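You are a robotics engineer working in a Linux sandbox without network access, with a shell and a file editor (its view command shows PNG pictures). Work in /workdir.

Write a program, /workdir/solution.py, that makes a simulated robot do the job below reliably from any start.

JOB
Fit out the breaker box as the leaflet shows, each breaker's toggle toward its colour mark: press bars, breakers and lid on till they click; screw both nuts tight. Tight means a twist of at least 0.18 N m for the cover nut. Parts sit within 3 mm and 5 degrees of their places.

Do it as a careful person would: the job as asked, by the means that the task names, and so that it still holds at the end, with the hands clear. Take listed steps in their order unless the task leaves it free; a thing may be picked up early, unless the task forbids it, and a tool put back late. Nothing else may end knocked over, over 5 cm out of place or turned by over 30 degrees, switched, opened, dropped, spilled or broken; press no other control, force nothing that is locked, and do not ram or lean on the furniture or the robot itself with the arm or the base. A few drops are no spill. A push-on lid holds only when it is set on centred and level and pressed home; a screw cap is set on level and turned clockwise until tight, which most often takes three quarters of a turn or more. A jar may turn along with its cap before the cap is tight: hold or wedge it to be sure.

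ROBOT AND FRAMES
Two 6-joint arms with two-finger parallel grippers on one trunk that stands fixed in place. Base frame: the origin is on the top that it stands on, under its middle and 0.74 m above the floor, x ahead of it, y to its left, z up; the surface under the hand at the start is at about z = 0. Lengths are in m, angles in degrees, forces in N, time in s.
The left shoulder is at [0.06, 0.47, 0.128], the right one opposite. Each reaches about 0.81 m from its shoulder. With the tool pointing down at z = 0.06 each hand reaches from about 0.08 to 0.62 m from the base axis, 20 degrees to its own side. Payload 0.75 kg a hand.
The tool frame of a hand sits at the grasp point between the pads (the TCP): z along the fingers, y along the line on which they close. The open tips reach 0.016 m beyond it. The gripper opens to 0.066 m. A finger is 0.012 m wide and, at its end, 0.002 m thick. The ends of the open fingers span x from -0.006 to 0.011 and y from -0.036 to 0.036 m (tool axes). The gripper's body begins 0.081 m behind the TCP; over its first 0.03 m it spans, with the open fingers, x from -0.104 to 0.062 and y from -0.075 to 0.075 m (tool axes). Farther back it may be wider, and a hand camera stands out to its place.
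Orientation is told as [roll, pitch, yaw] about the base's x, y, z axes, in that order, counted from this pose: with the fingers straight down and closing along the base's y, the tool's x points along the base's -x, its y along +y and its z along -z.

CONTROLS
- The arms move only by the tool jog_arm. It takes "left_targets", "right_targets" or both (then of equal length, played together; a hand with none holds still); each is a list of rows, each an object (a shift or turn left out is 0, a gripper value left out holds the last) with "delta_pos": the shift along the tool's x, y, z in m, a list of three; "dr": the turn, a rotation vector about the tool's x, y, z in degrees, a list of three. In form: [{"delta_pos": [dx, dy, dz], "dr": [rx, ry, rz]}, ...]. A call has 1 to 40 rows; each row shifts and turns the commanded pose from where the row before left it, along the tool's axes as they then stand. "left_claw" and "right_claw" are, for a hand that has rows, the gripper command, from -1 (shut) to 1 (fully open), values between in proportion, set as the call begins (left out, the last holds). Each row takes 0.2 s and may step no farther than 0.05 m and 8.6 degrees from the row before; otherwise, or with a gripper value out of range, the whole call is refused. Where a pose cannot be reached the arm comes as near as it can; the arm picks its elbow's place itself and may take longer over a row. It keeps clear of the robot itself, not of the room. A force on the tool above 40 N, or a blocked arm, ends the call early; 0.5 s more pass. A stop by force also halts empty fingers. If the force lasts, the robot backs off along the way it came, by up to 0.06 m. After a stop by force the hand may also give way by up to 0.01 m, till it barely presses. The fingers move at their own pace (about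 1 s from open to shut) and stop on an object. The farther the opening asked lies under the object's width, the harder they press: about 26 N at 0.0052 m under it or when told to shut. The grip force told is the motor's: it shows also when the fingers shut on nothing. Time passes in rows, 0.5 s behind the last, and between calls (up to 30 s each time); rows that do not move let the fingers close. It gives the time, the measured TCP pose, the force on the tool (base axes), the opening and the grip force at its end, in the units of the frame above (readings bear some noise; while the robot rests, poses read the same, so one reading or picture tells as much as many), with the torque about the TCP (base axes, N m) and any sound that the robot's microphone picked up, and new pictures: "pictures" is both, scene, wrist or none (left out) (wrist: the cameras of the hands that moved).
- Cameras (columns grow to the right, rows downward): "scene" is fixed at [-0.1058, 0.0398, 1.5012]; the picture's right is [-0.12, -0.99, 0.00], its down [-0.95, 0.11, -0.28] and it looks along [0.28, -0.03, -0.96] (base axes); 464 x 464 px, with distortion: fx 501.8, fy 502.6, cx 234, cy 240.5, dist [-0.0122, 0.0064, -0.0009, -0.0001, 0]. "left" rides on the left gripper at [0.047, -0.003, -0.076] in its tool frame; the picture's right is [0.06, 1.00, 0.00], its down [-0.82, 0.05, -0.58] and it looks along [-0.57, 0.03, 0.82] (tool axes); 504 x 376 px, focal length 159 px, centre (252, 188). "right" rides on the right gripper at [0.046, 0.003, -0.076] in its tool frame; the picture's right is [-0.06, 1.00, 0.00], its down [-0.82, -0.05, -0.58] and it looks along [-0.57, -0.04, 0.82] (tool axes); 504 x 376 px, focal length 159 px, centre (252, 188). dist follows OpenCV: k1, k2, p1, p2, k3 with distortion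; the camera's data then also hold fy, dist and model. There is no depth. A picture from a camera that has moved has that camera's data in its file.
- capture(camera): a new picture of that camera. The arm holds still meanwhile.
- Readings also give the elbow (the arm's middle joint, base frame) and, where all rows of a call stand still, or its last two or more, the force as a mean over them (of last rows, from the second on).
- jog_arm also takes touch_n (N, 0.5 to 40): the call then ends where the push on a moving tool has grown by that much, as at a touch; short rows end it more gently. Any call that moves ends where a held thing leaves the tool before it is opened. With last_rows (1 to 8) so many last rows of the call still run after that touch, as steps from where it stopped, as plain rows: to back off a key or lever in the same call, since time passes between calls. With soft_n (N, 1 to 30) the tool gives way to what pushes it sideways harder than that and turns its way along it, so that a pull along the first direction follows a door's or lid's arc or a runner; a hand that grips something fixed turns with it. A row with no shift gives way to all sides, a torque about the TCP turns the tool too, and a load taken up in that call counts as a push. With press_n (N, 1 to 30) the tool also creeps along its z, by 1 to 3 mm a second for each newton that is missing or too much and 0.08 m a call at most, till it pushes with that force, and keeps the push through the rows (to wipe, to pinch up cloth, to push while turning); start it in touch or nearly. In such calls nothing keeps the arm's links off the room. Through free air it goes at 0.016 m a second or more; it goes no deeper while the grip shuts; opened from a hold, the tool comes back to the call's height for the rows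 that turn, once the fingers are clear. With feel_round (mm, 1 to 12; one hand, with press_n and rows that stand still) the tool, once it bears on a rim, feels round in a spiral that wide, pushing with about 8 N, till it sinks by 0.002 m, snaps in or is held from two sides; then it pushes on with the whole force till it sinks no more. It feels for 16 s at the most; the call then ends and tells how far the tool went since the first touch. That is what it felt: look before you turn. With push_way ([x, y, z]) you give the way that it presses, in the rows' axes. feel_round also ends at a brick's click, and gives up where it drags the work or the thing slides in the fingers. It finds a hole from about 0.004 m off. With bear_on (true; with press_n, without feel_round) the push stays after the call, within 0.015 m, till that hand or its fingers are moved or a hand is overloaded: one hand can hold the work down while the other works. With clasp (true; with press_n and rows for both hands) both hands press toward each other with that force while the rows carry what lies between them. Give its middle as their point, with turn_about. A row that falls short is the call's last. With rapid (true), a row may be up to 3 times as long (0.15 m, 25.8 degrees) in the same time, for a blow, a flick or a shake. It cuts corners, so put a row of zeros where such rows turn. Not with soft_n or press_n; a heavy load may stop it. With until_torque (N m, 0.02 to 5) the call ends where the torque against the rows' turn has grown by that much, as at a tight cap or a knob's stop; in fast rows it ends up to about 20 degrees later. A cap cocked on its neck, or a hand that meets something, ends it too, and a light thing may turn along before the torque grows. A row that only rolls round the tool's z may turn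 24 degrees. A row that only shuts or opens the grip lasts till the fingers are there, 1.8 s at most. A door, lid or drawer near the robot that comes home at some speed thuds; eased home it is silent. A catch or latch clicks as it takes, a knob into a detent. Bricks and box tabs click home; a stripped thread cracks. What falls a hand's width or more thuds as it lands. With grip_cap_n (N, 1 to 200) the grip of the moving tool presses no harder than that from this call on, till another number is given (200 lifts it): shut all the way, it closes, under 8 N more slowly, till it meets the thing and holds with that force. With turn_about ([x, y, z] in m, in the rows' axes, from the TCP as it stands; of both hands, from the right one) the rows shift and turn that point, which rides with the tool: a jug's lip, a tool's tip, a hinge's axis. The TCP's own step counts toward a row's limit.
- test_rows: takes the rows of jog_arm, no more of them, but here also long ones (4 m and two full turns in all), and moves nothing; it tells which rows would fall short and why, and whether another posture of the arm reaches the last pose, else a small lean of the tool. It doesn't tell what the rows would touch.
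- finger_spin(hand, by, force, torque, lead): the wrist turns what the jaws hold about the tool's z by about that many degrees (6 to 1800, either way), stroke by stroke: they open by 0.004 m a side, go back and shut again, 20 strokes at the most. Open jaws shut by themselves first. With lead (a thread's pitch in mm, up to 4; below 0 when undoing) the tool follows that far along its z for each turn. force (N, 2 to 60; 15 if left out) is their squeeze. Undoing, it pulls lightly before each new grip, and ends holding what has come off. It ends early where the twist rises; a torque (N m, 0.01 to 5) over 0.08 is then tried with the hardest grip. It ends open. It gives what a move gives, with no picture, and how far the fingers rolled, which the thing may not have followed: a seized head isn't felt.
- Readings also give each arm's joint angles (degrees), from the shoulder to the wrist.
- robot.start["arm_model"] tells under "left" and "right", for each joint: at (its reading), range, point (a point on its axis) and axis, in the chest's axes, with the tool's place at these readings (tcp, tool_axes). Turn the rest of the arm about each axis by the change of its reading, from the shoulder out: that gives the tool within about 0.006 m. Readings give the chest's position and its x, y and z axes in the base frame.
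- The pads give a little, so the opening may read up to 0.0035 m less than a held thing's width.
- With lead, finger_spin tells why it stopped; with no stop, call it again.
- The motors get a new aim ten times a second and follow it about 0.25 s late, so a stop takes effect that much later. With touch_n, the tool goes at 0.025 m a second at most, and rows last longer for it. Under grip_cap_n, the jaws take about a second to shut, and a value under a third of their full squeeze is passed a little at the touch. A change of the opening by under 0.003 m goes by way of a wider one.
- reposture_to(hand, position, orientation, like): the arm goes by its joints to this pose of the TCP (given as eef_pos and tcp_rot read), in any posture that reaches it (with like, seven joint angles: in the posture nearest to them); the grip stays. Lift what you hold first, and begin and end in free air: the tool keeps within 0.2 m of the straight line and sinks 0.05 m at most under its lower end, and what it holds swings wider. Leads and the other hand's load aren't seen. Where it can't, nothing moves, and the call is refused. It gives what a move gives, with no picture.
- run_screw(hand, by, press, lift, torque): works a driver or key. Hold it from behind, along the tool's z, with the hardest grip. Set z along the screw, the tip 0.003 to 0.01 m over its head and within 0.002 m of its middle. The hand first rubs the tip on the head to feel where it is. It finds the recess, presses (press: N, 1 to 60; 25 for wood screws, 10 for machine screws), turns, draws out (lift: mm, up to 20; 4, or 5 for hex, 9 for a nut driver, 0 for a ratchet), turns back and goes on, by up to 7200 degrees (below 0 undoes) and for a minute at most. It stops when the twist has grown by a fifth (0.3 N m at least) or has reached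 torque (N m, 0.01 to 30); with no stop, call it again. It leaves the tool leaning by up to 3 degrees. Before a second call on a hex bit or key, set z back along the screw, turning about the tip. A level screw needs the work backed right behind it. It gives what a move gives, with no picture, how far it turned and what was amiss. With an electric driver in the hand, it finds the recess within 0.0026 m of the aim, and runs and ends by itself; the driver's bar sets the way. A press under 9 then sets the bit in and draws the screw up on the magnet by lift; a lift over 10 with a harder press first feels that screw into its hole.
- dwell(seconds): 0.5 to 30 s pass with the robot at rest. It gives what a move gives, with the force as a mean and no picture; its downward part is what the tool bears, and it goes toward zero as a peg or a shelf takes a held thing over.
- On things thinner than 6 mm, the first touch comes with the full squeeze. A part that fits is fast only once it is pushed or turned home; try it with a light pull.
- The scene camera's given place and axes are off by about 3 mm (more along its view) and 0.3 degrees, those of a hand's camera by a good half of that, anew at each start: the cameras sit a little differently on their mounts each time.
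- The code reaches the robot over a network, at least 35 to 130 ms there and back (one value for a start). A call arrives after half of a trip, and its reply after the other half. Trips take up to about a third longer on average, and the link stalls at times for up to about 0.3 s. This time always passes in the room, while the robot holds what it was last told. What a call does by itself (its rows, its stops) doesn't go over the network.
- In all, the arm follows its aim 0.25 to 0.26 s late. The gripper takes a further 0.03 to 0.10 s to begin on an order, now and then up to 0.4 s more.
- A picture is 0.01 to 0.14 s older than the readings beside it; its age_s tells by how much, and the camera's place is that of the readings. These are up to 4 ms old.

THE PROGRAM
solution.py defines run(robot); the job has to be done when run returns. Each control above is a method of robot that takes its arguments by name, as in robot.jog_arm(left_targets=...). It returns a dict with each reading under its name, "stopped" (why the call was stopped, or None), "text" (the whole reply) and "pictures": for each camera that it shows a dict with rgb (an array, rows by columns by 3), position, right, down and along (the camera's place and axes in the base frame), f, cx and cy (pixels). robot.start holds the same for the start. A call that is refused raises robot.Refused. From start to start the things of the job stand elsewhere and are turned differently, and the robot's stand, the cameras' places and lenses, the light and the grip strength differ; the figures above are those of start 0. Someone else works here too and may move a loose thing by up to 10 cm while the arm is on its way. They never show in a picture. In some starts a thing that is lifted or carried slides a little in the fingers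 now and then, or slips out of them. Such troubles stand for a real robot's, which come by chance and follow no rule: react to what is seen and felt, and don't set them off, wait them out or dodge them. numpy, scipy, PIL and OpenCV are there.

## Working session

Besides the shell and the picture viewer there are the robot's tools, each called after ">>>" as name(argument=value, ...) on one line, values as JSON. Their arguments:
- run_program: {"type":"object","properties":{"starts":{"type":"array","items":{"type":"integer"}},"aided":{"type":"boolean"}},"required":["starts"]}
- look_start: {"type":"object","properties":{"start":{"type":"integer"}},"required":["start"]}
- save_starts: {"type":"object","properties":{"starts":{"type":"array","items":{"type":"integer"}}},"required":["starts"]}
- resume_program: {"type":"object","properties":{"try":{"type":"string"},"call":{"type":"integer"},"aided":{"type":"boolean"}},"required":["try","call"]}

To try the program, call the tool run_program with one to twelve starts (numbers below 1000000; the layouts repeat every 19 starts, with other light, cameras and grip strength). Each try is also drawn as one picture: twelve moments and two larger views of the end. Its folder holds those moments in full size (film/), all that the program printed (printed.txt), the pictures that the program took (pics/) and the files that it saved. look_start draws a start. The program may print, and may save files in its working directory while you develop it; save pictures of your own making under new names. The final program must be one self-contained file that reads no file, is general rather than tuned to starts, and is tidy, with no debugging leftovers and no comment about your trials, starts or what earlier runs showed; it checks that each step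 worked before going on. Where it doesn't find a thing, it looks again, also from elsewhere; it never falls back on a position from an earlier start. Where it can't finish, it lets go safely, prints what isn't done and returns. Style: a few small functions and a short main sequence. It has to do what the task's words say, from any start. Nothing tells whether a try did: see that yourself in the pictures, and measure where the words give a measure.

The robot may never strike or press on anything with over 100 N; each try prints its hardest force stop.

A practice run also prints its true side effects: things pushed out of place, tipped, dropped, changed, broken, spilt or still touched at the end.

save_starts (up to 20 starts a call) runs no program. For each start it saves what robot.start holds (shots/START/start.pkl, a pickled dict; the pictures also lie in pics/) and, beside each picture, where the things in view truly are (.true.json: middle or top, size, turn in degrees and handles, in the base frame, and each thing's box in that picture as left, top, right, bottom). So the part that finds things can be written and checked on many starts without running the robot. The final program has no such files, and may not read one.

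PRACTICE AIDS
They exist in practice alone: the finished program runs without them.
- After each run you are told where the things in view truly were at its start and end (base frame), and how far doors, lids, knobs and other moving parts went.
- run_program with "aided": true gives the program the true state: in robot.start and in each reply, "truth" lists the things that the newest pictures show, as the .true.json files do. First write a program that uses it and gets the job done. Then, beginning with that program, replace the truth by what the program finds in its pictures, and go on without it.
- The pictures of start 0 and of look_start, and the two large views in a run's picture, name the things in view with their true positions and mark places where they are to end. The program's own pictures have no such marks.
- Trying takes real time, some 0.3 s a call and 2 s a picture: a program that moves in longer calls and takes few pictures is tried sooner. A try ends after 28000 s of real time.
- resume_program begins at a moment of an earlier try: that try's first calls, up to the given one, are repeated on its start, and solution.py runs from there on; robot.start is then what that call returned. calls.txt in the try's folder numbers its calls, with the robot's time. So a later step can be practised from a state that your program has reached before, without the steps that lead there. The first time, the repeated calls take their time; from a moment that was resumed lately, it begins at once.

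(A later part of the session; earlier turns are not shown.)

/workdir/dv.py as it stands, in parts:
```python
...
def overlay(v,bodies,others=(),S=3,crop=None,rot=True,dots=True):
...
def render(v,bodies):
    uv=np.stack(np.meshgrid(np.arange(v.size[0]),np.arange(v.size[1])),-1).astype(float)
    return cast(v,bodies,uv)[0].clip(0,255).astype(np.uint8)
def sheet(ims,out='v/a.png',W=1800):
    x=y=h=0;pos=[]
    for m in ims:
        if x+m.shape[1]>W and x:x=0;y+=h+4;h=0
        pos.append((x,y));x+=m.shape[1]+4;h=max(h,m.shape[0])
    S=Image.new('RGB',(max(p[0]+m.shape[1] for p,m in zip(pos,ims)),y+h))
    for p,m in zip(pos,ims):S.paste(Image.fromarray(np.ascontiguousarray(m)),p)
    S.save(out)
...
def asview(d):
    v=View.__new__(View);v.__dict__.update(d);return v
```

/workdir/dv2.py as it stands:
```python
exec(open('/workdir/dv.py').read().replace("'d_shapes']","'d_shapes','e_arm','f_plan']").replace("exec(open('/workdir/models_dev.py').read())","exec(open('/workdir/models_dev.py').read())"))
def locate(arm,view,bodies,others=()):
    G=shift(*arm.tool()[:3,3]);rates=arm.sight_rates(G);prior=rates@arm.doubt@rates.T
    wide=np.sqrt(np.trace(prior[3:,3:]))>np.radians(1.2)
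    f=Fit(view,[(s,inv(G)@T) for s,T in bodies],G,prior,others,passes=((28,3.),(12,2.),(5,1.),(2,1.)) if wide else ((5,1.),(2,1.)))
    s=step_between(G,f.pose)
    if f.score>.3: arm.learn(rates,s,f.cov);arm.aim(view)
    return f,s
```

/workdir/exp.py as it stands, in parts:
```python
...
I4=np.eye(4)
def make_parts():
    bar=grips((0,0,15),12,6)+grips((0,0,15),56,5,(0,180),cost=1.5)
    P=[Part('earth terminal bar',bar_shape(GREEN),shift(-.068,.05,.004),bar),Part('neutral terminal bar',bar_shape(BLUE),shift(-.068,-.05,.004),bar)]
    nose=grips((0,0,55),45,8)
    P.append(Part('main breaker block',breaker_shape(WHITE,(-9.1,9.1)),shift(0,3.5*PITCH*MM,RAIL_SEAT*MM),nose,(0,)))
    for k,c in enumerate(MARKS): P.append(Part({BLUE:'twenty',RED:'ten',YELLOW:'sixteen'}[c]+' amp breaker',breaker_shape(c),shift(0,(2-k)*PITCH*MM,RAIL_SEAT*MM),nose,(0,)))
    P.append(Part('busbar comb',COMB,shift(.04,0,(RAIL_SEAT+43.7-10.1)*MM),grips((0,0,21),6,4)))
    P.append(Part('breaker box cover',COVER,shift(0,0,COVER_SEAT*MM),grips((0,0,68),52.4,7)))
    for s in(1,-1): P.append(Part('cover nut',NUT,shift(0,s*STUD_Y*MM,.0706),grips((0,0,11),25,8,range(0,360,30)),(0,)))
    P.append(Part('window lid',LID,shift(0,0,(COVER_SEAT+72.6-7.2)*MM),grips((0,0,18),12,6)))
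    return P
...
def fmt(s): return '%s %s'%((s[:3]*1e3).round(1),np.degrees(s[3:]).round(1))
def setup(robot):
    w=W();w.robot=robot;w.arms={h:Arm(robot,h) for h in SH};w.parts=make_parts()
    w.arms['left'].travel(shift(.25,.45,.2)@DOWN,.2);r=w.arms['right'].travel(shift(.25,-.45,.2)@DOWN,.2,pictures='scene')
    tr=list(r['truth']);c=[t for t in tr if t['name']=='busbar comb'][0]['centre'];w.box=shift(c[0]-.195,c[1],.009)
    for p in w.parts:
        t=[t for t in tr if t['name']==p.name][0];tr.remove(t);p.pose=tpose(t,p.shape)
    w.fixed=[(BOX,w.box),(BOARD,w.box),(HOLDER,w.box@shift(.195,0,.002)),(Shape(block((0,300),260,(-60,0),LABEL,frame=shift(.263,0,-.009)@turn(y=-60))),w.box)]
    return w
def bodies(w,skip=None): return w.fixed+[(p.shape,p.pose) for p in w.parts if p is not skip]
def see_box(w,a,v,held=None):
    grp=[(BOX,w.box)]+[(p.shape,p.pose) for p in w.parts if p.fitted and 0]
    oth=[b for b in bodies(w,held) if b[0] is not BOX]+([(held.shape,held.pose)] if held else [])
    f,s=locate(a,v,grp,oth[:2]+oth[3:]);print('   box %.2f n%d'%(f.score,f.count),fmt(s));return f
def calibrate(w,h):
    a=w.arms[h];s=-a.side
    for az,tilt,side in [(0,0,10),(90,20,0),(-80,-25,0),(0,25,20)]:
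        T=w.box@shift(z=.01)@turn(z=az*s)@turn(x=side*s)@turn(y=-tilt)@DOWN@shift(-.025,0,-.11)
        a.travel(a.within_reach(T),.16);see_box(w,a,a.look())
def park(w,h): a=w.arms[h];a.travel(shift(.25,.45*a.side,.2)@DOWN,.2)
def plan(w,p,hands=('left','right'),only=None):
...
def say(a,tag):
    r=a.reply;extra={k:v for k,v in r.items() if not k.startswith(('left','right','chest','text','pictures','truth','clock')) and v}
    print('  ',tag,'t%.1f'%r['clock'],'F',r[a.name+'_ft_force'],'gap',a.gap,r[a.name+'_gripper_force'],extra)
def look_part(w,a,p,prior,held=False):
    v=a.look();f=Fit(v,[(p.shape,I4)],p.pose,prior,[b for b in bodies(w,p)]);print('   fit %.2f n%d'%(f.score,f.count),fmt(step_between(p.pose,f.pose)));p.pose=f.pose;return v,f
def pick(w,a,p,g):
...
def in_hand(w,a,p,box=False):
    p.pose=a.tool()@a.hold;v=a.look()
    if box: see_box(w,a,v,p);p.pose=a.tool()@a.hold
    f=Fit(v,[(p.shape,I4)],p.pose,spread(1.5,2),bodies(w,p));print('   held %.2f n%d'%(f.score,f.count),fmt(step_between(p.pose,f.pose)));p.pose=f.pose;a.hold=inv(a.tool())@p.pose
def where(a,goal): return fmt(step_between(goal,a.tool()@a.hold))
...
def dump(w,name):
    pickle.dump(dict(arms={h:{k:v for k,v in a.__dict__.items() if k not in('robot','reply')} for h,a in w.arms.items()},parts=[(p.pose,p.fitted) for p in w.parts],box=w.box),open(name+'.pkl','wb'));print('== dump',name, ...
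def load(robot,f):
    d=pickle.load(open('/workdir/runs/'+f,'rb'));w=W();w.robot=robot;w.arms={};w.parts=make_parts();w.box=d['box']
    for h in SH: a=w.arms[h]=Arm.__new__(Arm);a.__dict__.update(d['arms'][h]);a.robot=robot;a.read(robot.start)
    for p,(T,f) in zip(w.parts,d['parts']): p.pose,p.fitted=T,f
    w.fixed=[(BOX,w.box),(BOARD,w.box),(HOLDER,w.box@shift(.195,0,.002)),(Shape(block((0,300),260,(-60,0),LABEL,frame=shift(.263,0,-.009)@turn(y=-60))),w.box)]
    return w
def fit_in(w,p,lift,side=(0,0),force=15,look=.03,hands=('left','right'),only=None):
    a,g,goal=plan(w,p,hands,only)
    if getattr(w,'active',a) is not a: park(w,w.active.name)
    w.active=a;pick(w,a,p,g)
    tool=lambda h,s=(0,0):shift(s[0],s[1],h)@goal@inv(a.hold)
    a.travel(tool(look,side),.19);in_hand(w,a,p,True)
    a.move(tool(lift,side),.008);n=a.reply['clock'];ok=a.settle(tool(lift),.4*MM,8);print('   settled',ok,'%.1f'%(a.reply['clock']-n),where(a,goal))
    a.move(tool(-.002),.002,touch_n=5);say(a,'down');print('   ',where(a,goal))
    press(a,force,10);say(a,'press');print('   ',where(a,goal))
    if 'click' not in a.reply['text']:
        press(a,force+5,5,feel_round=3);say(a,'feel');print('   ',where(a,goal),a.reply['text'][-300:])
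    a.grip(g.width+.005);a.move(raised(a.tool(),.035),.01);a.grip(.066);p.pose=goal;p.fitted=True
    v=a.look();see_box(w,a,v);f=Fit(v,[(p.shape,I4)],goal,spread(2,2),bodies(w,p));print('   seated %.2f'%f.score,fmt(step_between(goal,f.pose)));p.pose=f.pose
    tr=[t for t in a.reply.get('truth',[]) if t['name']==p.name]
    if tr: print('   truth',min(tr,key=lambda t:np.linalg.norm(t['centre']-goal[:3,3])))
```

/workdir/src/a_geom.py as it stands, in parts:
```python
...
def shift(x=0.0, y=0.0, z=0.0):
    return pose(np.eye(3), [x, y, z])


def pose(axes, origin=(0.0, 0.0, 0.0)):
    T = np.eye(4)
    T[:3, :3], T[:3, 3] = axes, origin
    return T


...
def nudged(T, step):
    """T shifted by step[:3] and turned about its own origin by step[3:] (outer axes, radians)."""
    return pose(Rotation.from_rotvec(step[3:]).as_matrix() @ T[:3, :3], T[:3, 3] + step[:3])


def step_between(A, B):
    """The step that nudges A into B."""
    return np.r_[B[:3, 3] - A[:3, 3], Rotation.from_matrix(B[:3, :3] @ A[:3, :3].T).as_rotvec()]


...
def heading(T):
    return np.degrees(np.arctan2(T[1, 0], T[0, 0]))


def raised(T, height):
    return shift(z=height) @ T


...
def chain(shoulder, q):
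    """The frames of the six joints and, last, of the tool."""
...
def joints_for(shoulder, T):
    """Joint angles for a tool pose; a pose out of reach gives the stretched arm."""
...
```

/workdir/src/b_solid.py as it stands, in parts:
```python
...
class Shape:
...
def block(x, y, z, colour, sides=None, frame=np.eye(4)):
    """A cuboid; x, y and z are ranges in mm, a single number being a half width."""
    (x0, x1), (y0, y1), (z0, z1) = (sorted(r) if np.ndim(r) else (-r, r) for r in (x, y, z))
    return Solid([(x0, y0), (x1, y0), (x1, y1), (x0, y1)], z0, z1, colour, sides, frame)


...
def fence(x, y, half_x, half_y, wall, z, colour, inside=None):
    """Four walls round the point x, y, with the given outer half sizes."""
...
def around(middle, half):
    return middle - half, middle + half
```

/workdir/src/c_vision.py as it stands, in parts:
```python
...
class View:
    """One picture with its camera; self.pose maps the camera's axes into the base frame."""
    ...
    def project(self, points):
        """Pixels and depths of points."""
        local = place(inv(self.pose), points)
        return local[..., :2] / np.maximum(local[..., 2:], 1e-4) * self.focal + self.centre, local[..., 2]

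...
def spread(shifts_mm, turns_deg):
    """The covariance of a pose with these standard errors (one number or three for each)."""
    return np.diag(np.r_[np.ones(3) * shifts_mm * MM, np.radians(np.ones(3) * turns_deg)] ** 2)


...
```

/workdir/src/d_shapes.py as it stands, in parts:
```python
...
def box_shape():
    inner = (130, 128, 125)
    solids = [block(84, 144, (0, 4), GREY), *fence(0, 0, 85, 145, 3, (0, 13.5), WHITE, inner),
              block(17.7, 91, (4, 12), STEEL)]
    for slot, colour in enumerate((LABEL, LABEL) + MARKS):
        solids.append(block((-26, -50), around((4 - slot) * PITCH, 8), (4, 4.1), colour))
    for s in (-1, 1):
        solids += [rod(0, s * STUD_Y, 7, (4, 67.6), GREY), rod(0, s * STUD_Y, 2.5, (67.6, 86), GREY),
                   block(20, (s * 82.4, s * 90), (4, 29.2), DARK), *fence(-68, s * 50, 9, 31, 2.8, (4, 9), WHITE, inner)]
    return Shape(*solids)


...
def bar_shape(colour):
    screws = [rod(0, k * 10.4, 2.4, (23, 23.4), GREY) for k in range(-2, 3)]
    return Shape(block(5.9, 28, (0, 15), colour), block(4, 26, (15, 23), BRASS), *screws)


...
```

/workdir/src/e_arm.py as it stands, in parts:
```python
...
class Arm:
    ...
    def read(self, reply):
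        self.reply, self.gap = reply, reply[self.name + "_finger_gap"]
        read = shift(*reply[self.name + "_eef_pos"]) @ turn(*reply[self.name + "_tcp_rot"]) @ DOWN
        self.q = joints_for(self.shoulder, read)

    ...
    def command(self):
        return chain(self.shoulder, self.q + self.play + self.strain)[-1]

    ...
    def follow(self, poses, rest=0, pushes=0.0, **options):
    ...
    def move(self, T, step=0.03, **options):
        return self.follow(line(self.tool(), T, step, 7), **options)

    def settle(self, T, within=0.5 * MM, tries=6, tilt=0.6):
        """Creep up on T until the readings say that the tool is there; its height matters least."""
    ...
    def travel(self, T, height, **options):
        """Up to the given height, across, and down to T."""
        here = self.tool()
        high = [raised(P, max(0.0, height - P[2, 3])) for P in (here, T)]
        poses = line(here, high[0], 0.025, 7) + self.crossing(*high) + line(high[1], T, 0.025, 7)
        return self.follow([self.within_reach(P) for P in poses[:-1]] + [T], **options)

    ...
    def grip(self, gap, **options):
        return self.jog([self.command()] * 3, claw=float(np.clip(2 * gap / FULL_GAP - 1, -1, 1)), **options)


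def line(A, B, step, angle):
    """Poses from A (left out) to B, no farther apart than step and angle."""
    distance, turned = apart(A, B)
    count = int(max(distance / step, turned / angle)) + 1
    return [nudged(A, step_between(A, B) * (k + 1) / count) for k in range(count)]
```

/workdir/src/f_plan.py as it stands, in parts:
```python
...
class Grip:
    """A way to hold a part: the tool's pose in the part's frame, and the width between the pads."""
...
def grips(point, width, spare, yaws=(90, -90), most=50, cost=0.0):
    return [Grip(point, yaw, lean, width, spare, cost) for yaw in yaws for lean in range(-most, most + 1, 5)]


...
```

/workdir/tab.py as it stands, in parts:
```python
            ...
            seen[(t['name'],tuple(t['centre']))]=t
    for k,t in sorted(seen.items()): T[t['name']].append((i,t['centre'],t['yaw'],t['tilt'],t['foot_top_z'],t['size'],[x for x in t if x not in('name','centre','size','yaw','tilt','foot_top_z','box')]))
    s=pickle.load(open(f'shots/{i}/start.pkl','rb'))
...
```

```bash
cd /workdir; sed -n '/neutral terminal/,/peck 1/p' runs/012_start1/printed.txt | cut -c1-150; cat > t16.py <<'E'
exec(open('exp.py').read())
import sys
ims=[]
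P=make_parts()
for f in sys.argv[1:]:
    d=pickle.load(open(f'runs/{f}.pkl','rb'));v=asview(d['view']);k=int(f.split('v_')[1].split('_')[0])
    T=d['tool']@d['hold'];uv=v.project(T[:3,3])[0].astype(int)
    ims.append(overlay(v,[(P[k].shape,T)],S=4,crop=(max(uv[0]-70,0),max(uv[1]-50,0),uv[0]+70,uv[1]+70),dots=False))
sheet(ims)
E
python t16.py 012_start1/v_1_hover 012_start1/v_1_rim0 012_start1/v_1_in 012_start5/v_0_in 012_start0/v_0_in 012_start2/v_0_in
```

```text
neutral terminal bar plan right cost 14.5 lean 10 width 0.056 yaw 180
   fit 0.28 n162 [ 0.6 -2.2 -2. ] [ 0.  -0.4 -0.4]
   at [ 0.6  1.  -0.2] [ 0.1  0.1 -0.2]
   shut t101.4 F [6.7, 8.3, 10.4] gap 0.0548 33.0 {}
   lifted t103.0 F [-0.7, -0.2, -4.9] gap 0.0548 33.1 {}
   held 0.18 n185 [ 0.2 -0.2  0. ] [-0.  -0.  -0.1]
   box 0.52 n1015 [-0.4  0.5  0.7] [0.1 0.  0.2]
   held 0.21 n184 [ 3.  -0.3  0.1] [ 0.2 -1.8 -0.4]
   box 0.48 n1142 [-0.1 -0.2  0. ] [-0.  0.  0.]
   held 0.33 n186 [1.8 0.7 2.2] [-0.  -3.5  0.1]
    peck 0 0 [0.5 0.3 7.7] [-0.1  0.1 -0. ] -> [1.  1.4 7.4] [ 0.3 -0.1  0.2] [ 0. -0. 22.]  
   box 0.48 n1160 [0.  0.4 0.1] [0.  0.  0.1]
   held 0.30 n188 [ 0.6 -0.1 -0.1] [ 0.1 -1.8  0.1]
    peck 1 0 [-0.3 -1.4  7.5] [-0.  -0.1 -0.2] -> [ 0.  -0.5  7.1] [ 0.4 -0.5  0.1] [ 3.  4. 19.]  
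```

View /workdir/v/a.png

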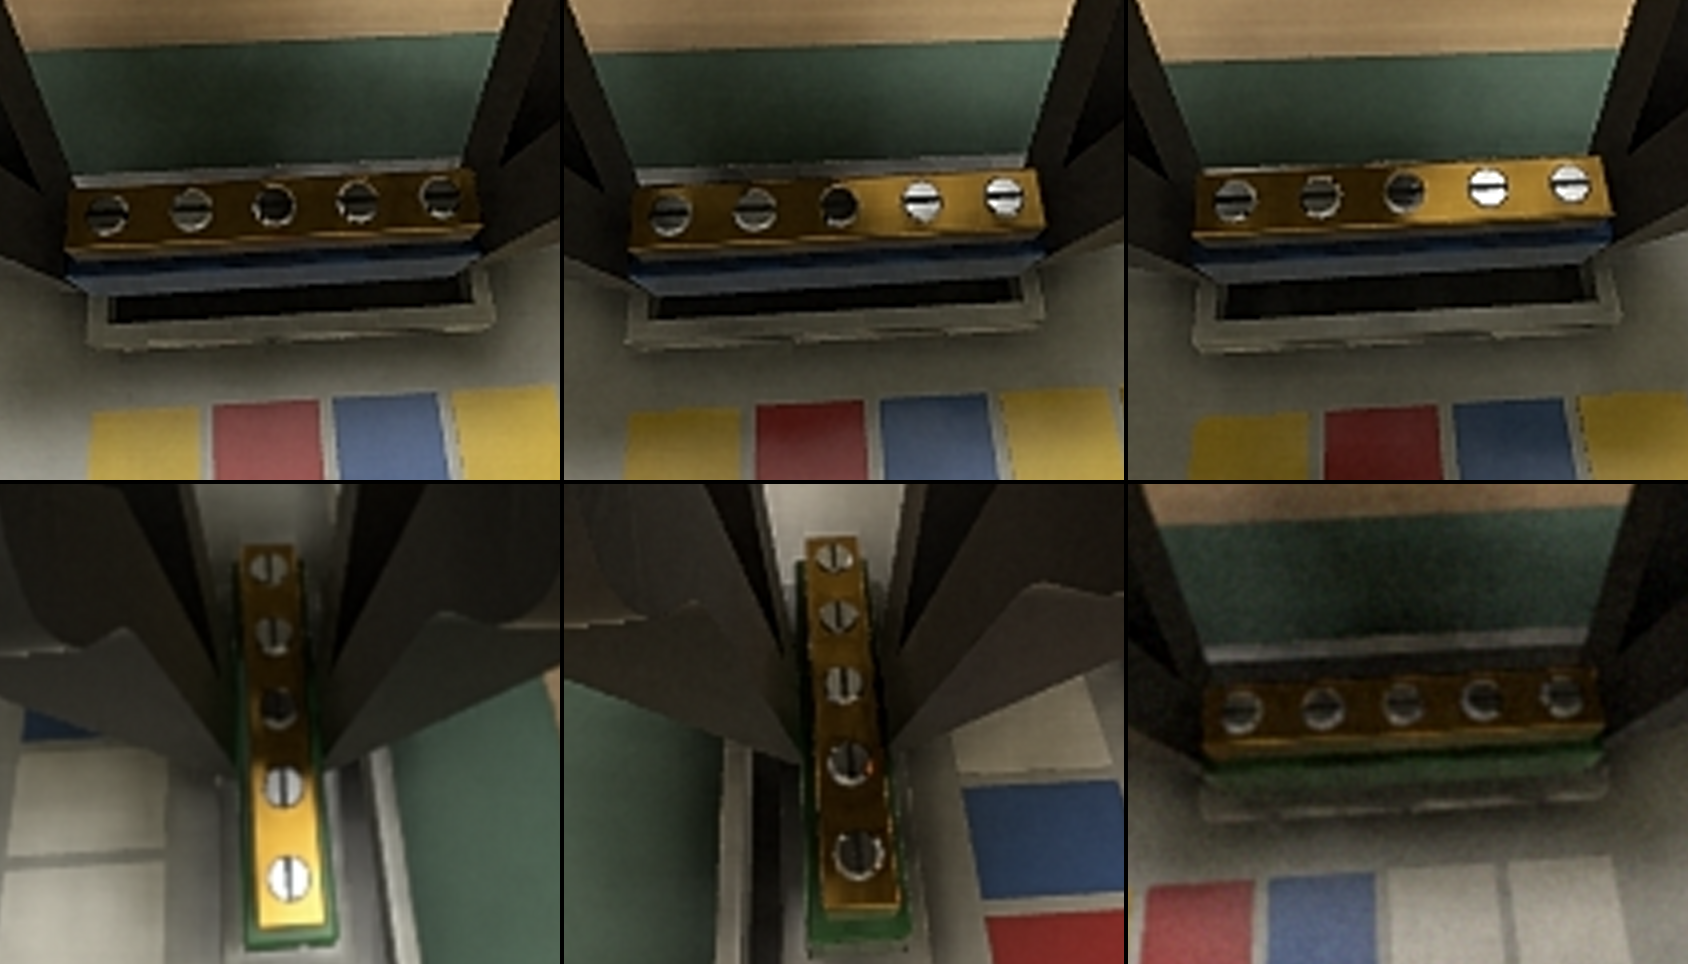

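```bash
cd /workdir
ls runs/012_start1/pics | head -20; ls runs/012_start1/pics | wc -l; cat runs/012_start1/pics/$(ls runs/012_start1/pics | grep json | sed -n 12p) | head -c 600; echo; sed -n 20,30p runs/012_start1/calls.txt | cut -c1-200; du -sh runs; df -h . | tail -1
```

```text
000_left.json
000_left.png
000_right.json
000_right.png
000_scene.json
000_scene.png
002_scene.json
002_scene.png
004_left.json
004_left.png
007_left.json
007_left.png
010_left.json
010_left.png
012_left.json
012_left.png
016_right.json
016_right.png
019_right.json
019_right.png
102
{"position": [0.2108, -0.125, 0.1747], "right": [0.0709, 0.9124, 0.4032], "down": [0.4981, -0.3825, 0.7782], "along": [0.8641, 0.1457, -0.4817], "f": 159.0, "cx": 252.0, "cy": 188.0, "age_s": 0.027}
20 53.2 s jog_arm
21 53.3 s capture
22 54.6 s jog_arm
23 55.4 s jog_arm
24 56.2 s jog_arm
25 57.0 s jog_arm
26 58.2 s jog_arm
27 59.0 s jog_arm
28 59.8 s jog_arm
29 61.4 s jog_arm
30 63.0 s jog_arm
607M	runs
/dev/vda        252G  2.0G   80G   3% /
```

```bash
cd /workdir; cat > t17.py <<'E'
exec(open('exp.py').read())
import sys
ims=[]
P=make_parts()
for s,k in [(0,0),(0,1),(1,0),(2,0),(2,1),(3,1)]:
    d=pickle.load(open(f'runs/012_start{s}/v_{k}_left.pkl','rb'));v=asview(d['view']);box=pickle.load(open(f'runs/012_start{s}/cal.pkl','rb'))['box']
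    T=box@P[k].seat;uv=v.project(T[:3,3])[0].astype(int)
    ims.append(overlay(v,[(P[k].shape,T)],S=6,crop=(uv[0]-45,uv[1]-45,uv[0]+45,uv[1]+55),dots=False))
sheet(ims)
E
python t17.py
```

```text
(no output)
```

View /workdir/v/a.png

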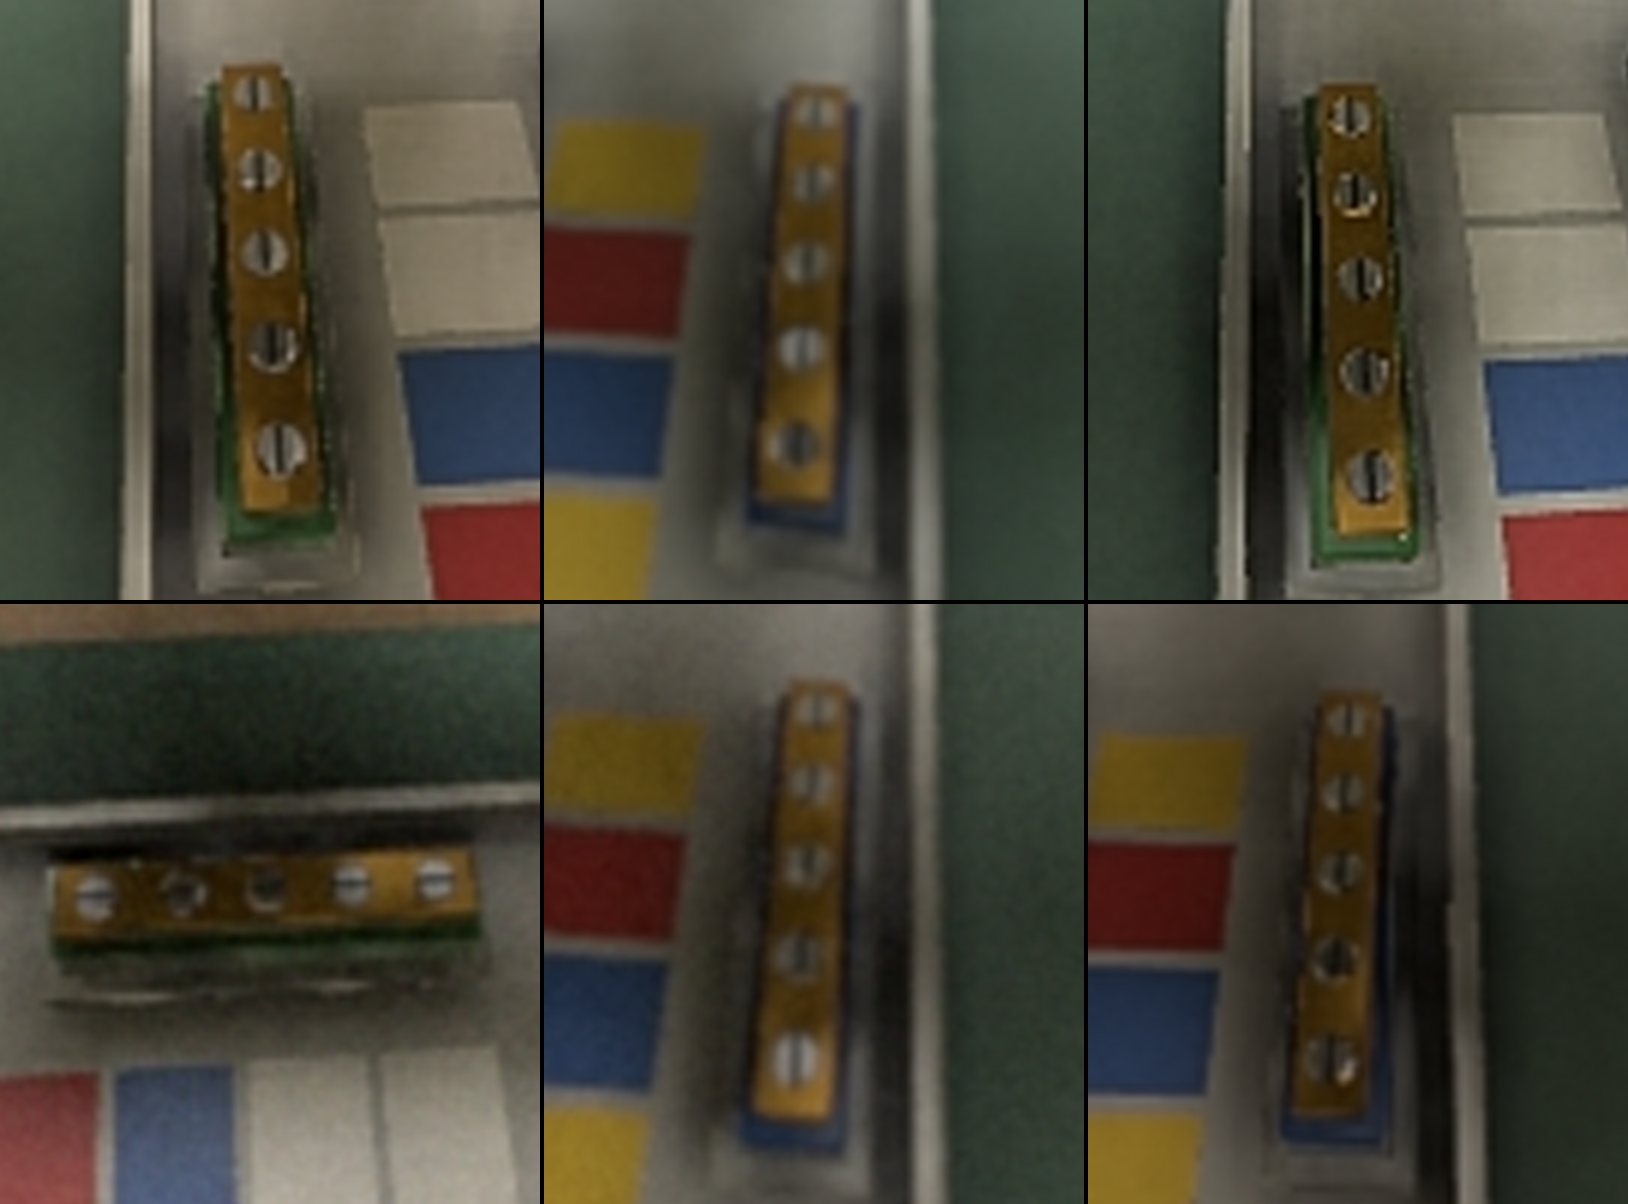

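```bash
cd /workdir; cat > t18.py <<'E'
exec(open('exp.py').read())
import sys
P=make_parts()
D=[]
for s in range(6):
  for k in (0,1):
    for tag in('left','hover','in'):
        try: d=pickle.load(open(f'runs/012_start{s}/v_{k}_{tag}.pkl','rb'))
        except: continue
        if (s,k)==(1,1) and tag=='left': continue
        v=asview(d['view']);box=pickle.load(open(f'runs/012_start{s}/cal.pkl','rb'))['box']
        D.append((s,k,tag,v,box,box@P[k].seat if tag=='left' else d['tool']@d['hold']))
def mk(col,brass,screw,slot,r=2.4,top=23.,body=15.,hb=4.,hl=26.,w=5.9,l=28.):
    sc=[rod(0,k*10.4,r,(top,top+.4),screw) for k in range(-2,3)]
    if slot: sc+=[block(.4,around(k*10.4,r),(top+.4,top+.5),BLACK) for k in range(-2,3)]
    return Shape(block(w,l,(0,body),col),block(hb,hl,(body,top),brass),*sc)
def test(name,f):
    sc=[]
    for s,k,tag,v,box,T in D:
        F=Fit(v,[(f(k),I4)],T,spread(2,2),[(BOX,box),(BOARD,box)]);sc.append(F.score)
    print(name,'%.3f'%np.mean(sc),np.round(sc,2))
if __name__=='__main__':
  G2,B2=(35,85,30),(35,55,110)
  test('old',lambda k:mk((GREEN,BLUE)[k],BRASS,GREY,0))
  test('brass',lambda k:mk((GREEN,BLUE)[k],(175,115,20),GREY,0))
  test('brass+col',lambda k:mk((G2,B2)[k],(175,115,20),GREY,0))
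  test('brass+col+screw',lambda k:mk((G2,B2)[k],(175,115,20),(150,145,140),0))
  test('slot',lambda k:mk((G2,B2)[k],(175,115,20),(170,165,160),1))
  test('darker',lambda k:mk(((25,65,22),(25,40,80))[k],(150,100,15),(150,145,140),0))
  test('darker slot',lambda k:mk(((25,65,22),(25,40,80))[k],(150,100,15),(150,145,140),1))
E
python t18.py
```

```text
old 0.296 [0.35 0.26 0.27 0.37 0.32 0.27 0.26 0.37 0.27 0.32 0.28 0.19 0.24 0.16 0.36 0.28 0.29 0.38 0.25 0.28 0.26 0.27 0.29 0.33 0.32 0.37 0.38]
brass 0.273 [0.33 0.24 0.25 0.32 0.3  0.25 0.25 0.35 0.24 0.3  0.27 0.17 0.23 0.15 0.31 0.27 0.27 0.34 0.25 0.26 0.22 0.26 0.26 0.3  0.29 0.33 0.33]
brass+col 0.312 [0.36 0.27 0.28 0.43 0.35 0.3  0.27 0.38 0.28 0.31 0.26 0.2  0.23 0.14 0.43 0.31 0.32 0.38 0.25 0.28 0.3  0.3  0.31 0.34 0.34 0.38 0.39]
brass+col+screw 0.294 [0.34 0.25 0.25 0.42 0.34 0.27 0.26 0.37 0.25 0.3  0.25 0.18 0.21 0.12 0.42 0.3  0.3  0.37 0.21 0.28 0.29 0.28 0.29 0.34 0.32 0.35 0.37]
slot 0.329 [0.4  0.31 0.31 0.42 0.34 0.31 0.33 0.37 0.33 0.27 0.29 0.21 0.22 0.1  0.42 0.31 0.32 0.42 0.3  0.31 0.32 0.33 0.33 0.4  0.41 0.39 0.41]
darker 0.308 [0.35 0.28 0.28 0.43 0.36 0.3  0.26 0.38 0.27 0.28 0.25 0.2  0.22 0.12 0.43 0.32 0.32 0.38 0.22 0.29 0.3  0.3  0.32 0.34 0.34 0.37 0.39]
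darker slot 0.331 [0.39 0.31 0.31 0.43 0.36 0.31 0.33 0.39 0.34 0.27 0.28 0.2  0.2  0.09 0.43 0.32 0.33 0.42 0.31 0.31 0.33 0.33 0.33 0.4  0.4  0.39 0.41]
```

```bash
cd /workdir; cat > t19.py <<'E'
__name__='x'
exec(open('t18.py').read())
S=[mk(c,(170,120,35),(175,170,165),1) for c in((30,75,26),(30,48,95))]
ims=[]
for s,k,tag,v,box,T in D:
    if (s,k,tag) not in [(0,0,'left'),(0,1,'hover'),(1,1,'hover'),(2,0,'hover'),(5,0,'in')]: continue
    oth=[(BOX,box),(BOARD,box)];best=None
    rng=np.random.default_rng(1)
    for i in range(12 if (s,k)==(1,1) else 1):
        F=Fit(v,[(S[k],I4)],nudged(T,rng.standard_normal(6)*[.003,0,.003,0,.15,0]*(i>0)),spread((3,1,3),(1,8,1)),oth)
        print(s,k,tag,'%.2f'%F.score,fmt(step_between(T,F.pose)))
        if best is None or F.score>best.score: best=F
    T=best.pose;uv=v.project(T[:3,3])[0].astype(int);crop=(max(uv[0]-70,0),max(uv[1]-45,0),uv[0]+70,uv[1]+65)
    ims.append(overlay(v,[(S[k],T)],oth,S=4,crop=crop,dots=True))
    ims.append(cv2.resize(render(v,oth+[(S[k],T)])[crop[1]:crop[3],crop[0]:crop[2]],None,fx=4,fy=4)[::-1,::-1])
sheet(ims[:9])
E
python t19.py
```

```text
0 0 left 0.42 [-0.6  1.   0.1] [-0.4  1.3 -0.1]
0 1 hover 0.36 [-0.1 -0.3 -0.2] [ 0.1  0.2 -0. ]
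1 1 hover 0.34 [ 1.2 -0.5  7.2] [0.2 1.5 0. ]
1 1 hover 0.32 [1.2 0.2 7.6] [-0.   1.6  0.1]
1 1 hover 0.31 [1.2 0.  7.1] [0.  1.4 0.1]
1 1 hover 0.26 [-0.5 -0.  -1.5] [-0.  11.1 -0. ]
1 1 hover 0.18 [-7.4 -0.1 -0.7] [0.1 6.7 0.2]
1 1 hover 0.17 [10.2  0.1 -2.1] [-0.   5.1  0.2]
1 1 hover 0.20 [ 0.5 -0.3  0.6] [  0.1 -12.5   0.1]
1 1 hover 0.34 [1.2 0.1 7.2] [0.  1.4 0.1]
1 1 hover 0.26 [-0.3 -0.1 -0.8] [ 0.  10.6  0. ]
1 1 hover 0.33 [ 1.3 -0.   8. ] [0.1 1.7 0.1]
1 1 hover 0.30 [ 0.7 -0.2  4.1] [0.1 0.7 0.1]
1 1 hover 0.26 [-1.2 -0.1 -6. ] [ 0.  10.4  0. ]
2 0 hover 0.23 [ 0.2 -0.4  1.2] [ 0.1  3.9 -0. ]
5 0 in 0.43 [-0.3 -0.6 -1. ] [0.1 1.  0. ]
```

View /workdir/v/a.png

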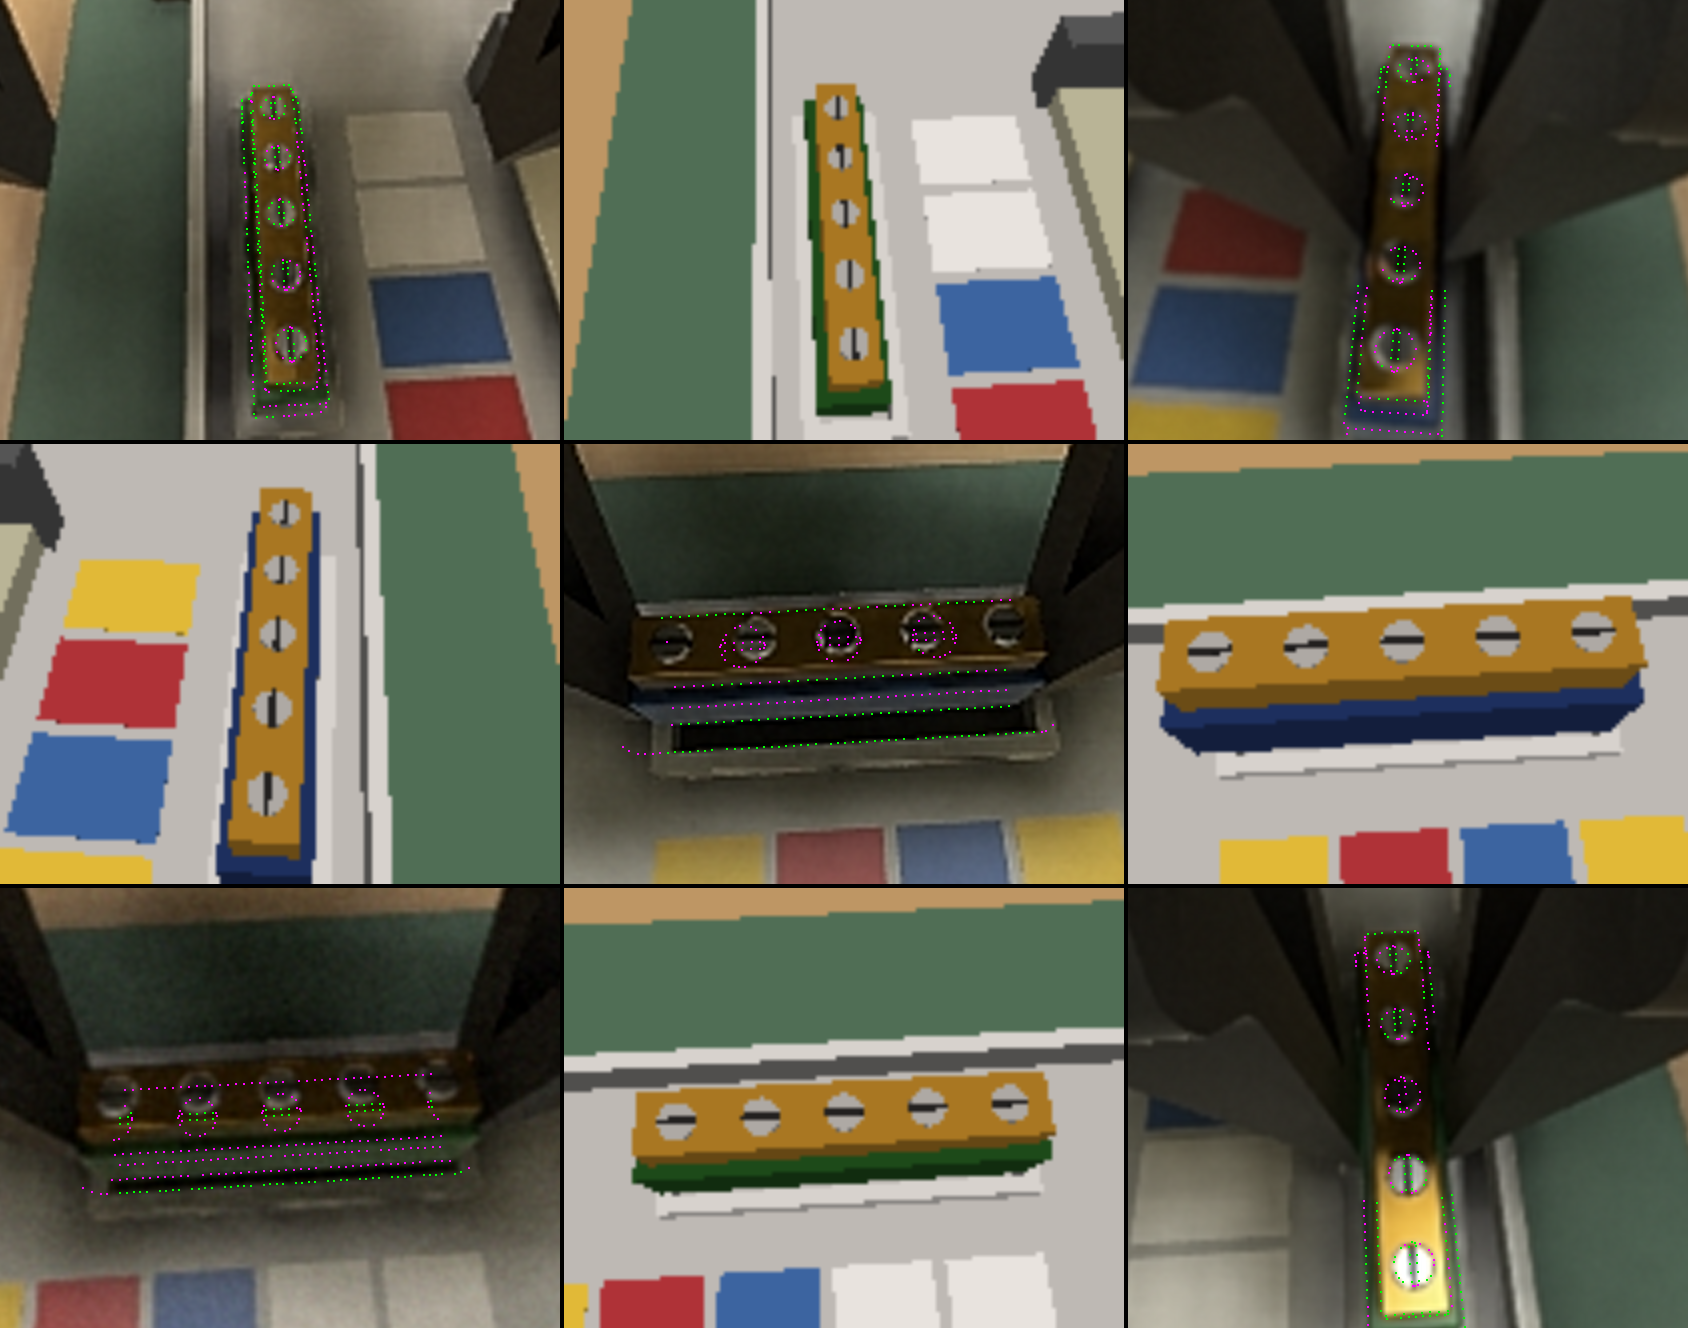

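```bash
cd /workdir; ls -la --time-style=full-iso runs/012_start3/{solution.py,printed.txt,cal.pkl,p4.pkl} | cut -c30-; python - <<'E'
s=open('src/d_shapes.py').read()
s=s.replace('''*fence(-68, s * 50, 9, 31, 2.8, (4, 9), WHITE, inner)]''','''*fence(-68, s * 50, 9, 31, 2.8, (4, 9), WHITE, inner),
                   block(around(-68, 6.2), around(s * 50, 28.2), (4, 4.1), DARK)]''')
s=s.replace('''    screws = [rod(0, k * 10.4, 2.4, (23, 23.4), GREY) for k in range(-2, 3)]
''','''    screws = [rod(0, k * 10.4, 2.4, (23, 23.4), GREY) for k in range(-2, 3)]
    screws += [block(0.4, around(k * 10.4, 2.4), (23.4, 23.5), BLACK) for k in range(-2, 3)]
''')
open('src/d_shapes.py','w').write(s)
s=open('exp.py').read()
s=s.replace("bar=grips((0,0,15),12,6)+grips((0,0,15),56,5,(0,180),cost=1.5)","bar=grips((0,0,18.5),12,6)+grips((0,0,18.5),56,5,(0,180),cost=1.5)")
s=s.replace("bar_shape(GREEN)","bar_shape((30,80,28))").replace("bar_shape(BLUE)","bar_shape((32,52,105))")
open('exp.py','w').write(s)
E
cat > exp2.py <<'E'
exec(open('/workdir/exp.py').read())
import traceback,builtins
LOG=open('log.txt','w',buffering=1)
def print(*a): builtins.print(*a,file=LOG)
MOVES=[];LOOKS=[]
_jog=Arm.jog
def jog(self,commands,touching=False,**o):
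    m=dict(name=self.name,q0=self.q,play0=self.play,strain0=self.strain,cmds=np.array([joints_for(self.shoulder,c) for c in commands]),touching=touching,t0=self.reply['clock'])
    r=_jog(self,commands,touching,**o);m.update(q1=self.q,t1=r['clock'],stopped=r['stopped'],F=r[self.name+'_ft_force']);MOVES.append(m)
    if r.get('heard'): print('      ** heard',r['heard'],'t%.1f'%r['clock']);self.sounds=getattr(self,'sounds',[])+[r['heard']]
    if r['stopped']: print('      ** stopped',r['stopped'])
    return r
Arm.jog=jog
def save(): pickle.dump(MOVES,open('moves.pkl','wb'))
def heard(a): return a.reply.get('heard') or ''
def off(a,goal): return step_between(goal,a.tool()@a.hold)
def Fz(a): return np.round(a.reply[a.name+'_ft_force'],0)
def shot(w,a,p,tag):
    r=w.robot.capture(camera=a.name);v=a.aim(View(r['pictures'][a.name]))
    if r.get('heard'): print('      ** heard in capture',r['heard'])
    d=dict(v.__dict__);d['rgb']=d['rgb'].astype(np.uint8);d['hidden']=d['hidden'].astype(np.uint8)
    pickle.dump(dict(view=d,tool=a.tool(),gap=a.gap,hand=a.name,hold=getattr(a,'hold',None),k=w.parts.index(p),poses=[q.pose for q in w.parts],box=w.box,truth=r.get('truth')),open(f'v_{w.parts.index(p)}_{tag}.pkl','wb'));return v
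def held_prior(a,p,s=1.):
    R=a.tool()[:3,:3];B=np.kron(np.eye(2),R);return B@spread((s,.6,s),(.6,1.5*s,.6))@B.T
def in_hand(w,a,p,tag,box=False,s=1.,use=True):
    p.pose=a.tool()@a.hold;v=shot(w,a,p,tag)
    if box: see_box(w,a,v,p);p.pose=a.tool()@a.hold
    f=Fit(v,[(p.shape,I4)],p.pose,held_prior(a,p,s),bodies(w,p),passes=((4,1.),(2,1.)));print('   held %.2f n%d'%(f.score,f.count),fmt(step_between(p.pose,f.pose)))
    if use: p.pose=f.pose;a.hold=inv(a.tool())@p.pose
def pick(w,a,p,g):
    a.travel(raised(p.pose@g.tool,.05),.17,claw=1.)
    v=shot(w,a,p,'before');f=Fit(v,[(p.shape,I4)],p.pose,spread(3,(3,3,4)),bodies(w,p));print('   fit %.2f n%d'%(f.score,f.count),fmt(step_between(p.pose,f.pose)));p.pose=f.pose
    T=p.pose@g.tool;a.move(raised(T,.024),claw=float(2*g.opening/FULL_GAP-1));a.settle(raised(T,.022),.0012,3)
    a.move(raised(T,.005),.008);a.move(T,.003);print('   at',fmt(step_between(T,a.tool())))
    a.grip(0);say(a,'shut');a.hold=inv(a.tool())@p.pose
    a.move(raised(a.tool(),.03 if p.name!='busbar comb' else .02),.01 if p.name!='busbar comb' else .004);a.move(raised(a.tool(),.04),.02);say(a,'lifted');in_hand(w,a,p,'lifted',s=1.5)
def relax(a): a.jog(line(a.command(),chain(a.shoulder,a.q+a.play*.5)[-1],.02,4)*1)
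def insert(w,a,p,goal,rim,forces):
    tool=lambda h,s=(0,0):shift(s[0],s[1],h)@goal@inv(a.hold);a.sounds=[]
    for k,s in enumerate(MM*.9*np.array([(0,0),(0,0),(1,0),(-1,0),(0,1),(0,-1),(1,1),(-1,-1),(1,-1),(-1,1)])):
        a.move(tool(rim+.002,s),.004);ok=a.settle(tool(rim+.002,s),.5*MM,4);b=off(a,goal)
        way=line(tool(rim+.002,s),tool(rim-.0035,s),.0015,5)
        a.follow(way,1,touching=True);e=off(a,goal)
        print('    peck',k,int(ok),fmt(b),'->',fmt(e),Fz(a))
        if e[2]>rim-.002 and not a.sounds:
            a.follow([tool(rim-.0035,e[:2])]*2,1,pushes=5,touching=True);e=off(a,goal);print('      more',fmt(e),Fz(a))
        if e[2]<rim-.002: break
        shot(w,a,p,f'rim{k}');relax(a);a.move(tool(rim+.007,s),.004)
        if k<2: in_hand(w,a,p,f'again{k}',True,.5)
    else: return False
    if not a.sounds: a.follow(line(a.tool(),tool(-.001,e[:2]),.002,5),1,touching=True);print('    down',fmt(off(a,goal)),Fz(a))
    for f in forces:
        if a.sounds: break
        a.follow([tool(0,off(a,goal)[:2])]*3,2,pushes=np.array([.6,.8,1])*f,touching=True);print('    push',f,fmt(off(a,goal)),Fz(a))
    return True
def spin_nut(w,a,p,goal):
    for k in range(4):
        r=w.robot.finger_spin(hand=a.name,by=540,force=15,torque=.25,lead=1.0);a.read(r);print('    spin',where(a,goal),r['text'].replace('\n',' | ')[:1500] if k<1 else '',{k:v for k,v in r.items() if not k.startswith(('left','right','chest','text','pictures','truth')) and v},[t for t in w.robot.capture(camera=a.name)['truth'] if t['name']==p.name])
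        if r['stopped']: break
def fit_in(w,p,rim,over=0.,side=(0,0),forces=(10,15,20,25,30),only=None,last=False):
    a,g,goal=plan(w,p,only=only)
    if getattr(w,'active',a) is not a: park(w,w.active.name)
    w.active=a;pick(w,a,p,g)
    tool=lambda h,s=(0,0):shift(s[0],s[1],h)@goal@inv(a.hold)
    a.travel(tool(max(over,rim)+.014,side),.2);in_hand(w,a,p,'over',True,.5)
    if over:
        a.settle(tool(over+.008,side),.001,3)
        if last: a.move(tool(.034,side),.008);in_hand(w,a,p,'mid',True,.5);a.settle(tool(.028,(0,.0003)),.5*MM,5);a.move(tool(rim+.006),.004)
        else: a.move(tool(rim+.006,side),.008)
    else: a.move(tool(rim+.006),.004)
    in_hand(w,a,p,'hover',True,.3,use=False)
    ok=insert(w,a,p,goal,rim,forces);shot(w,a,p,'in');relax(a)
    if p.name=='cover nut':
        if g.lean:
            a.grip(g.width+.008);a.move(raised(a.tool(),.035),.01);T=shift(*(a.tool()@a.hold)[:2,3]*0,0)@goal@shift(z=off(a,goal)[2]-.035)
            park(w,a.name);a=w.active=w.arms['left' if goal[1,3]>w.box[1,3] else 'right'];g=Grip((0,0,11),heading(inv(goal))+(-45)*a.side,0,25,8);T=T@g.tool
            a.travel(raised(T,.025),.2,claw=float(2*g.opening/FULL_GAP-1));a.settle(raised(T,.02),.0006);a.move(T,.004);a.hold=inv(g.tool)
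        spin_nut(w,a,p,goal)
    a.grip(g.width+.005);a.move(raised(a.tool(),.035),.01);a.grip(.066);p.pose=goal;p.fitted=True
    v=shot(w,a,p,'left');see_box(w,a,v);f=Fit(v,[(p.shape,I4)],goal,spread(2,2),bodies(w,p));print('   seated %.2f'%f.score,fmt(step_between(goal,f.pose)))
    tr=[t for t in w.robot.capture(camera='scene').get('truth',[]) if t['name']==p.name]
    if tr: t=min(tr,key=lambda t:np.linalg.norm(t['centre']-goal[:3,3]));print('   truth',np.round((t['centre']-goal[:3,3])*1e3)[:2],t['foot_top_z'],t['yaw'],t['tilt'],'OK' if ok else 'FAILED')
def do(w,k):
    p=w.parts[k]
    if k<2: fit_in(w,p,.005)
    elif k==2: fit_in(w,p,.0046,.022,(0,-.003))
    elif k<10: fit_in(w,p,.0046,.066,(0,-.003),last=k==9)
    elif k==10: fit_in(w,p,.0101,.02,forces=(10,15,20))
    elif k==11: fit_in(w,p,.0184,.073,forces=(8,))
    elif k<14: fit_in(w,p,.0154,forces=(5,))
    else: fit_in(w,p,.0072)
    dump(w,f'p{k}');save()
E
cat > solution.py <<'E'
exec(open('/workdir/exp2.py').read())
import os
def run(robot):
    w=setup(robot);n=int(os.getcwd().split('start')[-1]) if 'start' in os.getcwd() else 0
    calibrate(w,'left');park(w,'left');calibrate(w,'right');w.active=w.arms['right'];dump(w,'cal')
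    for k in (range(2,11) if n in(0,2,6) else [0,1,11,12,13,14]):
        try: do(w,k)
        except Exception: print(traceback.format_exc());break
E
```

```text
4 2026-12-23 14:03:47.642704511 +0000 runs/012_start3/cal.pkl
3 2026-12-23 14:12:11.032289186 +0000 runs/012_start3/p4.pkl
5 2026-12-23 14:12:11.032289186 +0000 runs/012_start3/printed.txt
5 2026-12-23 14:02:52.350247796 +0000 runs/012_start3/solution.py
```

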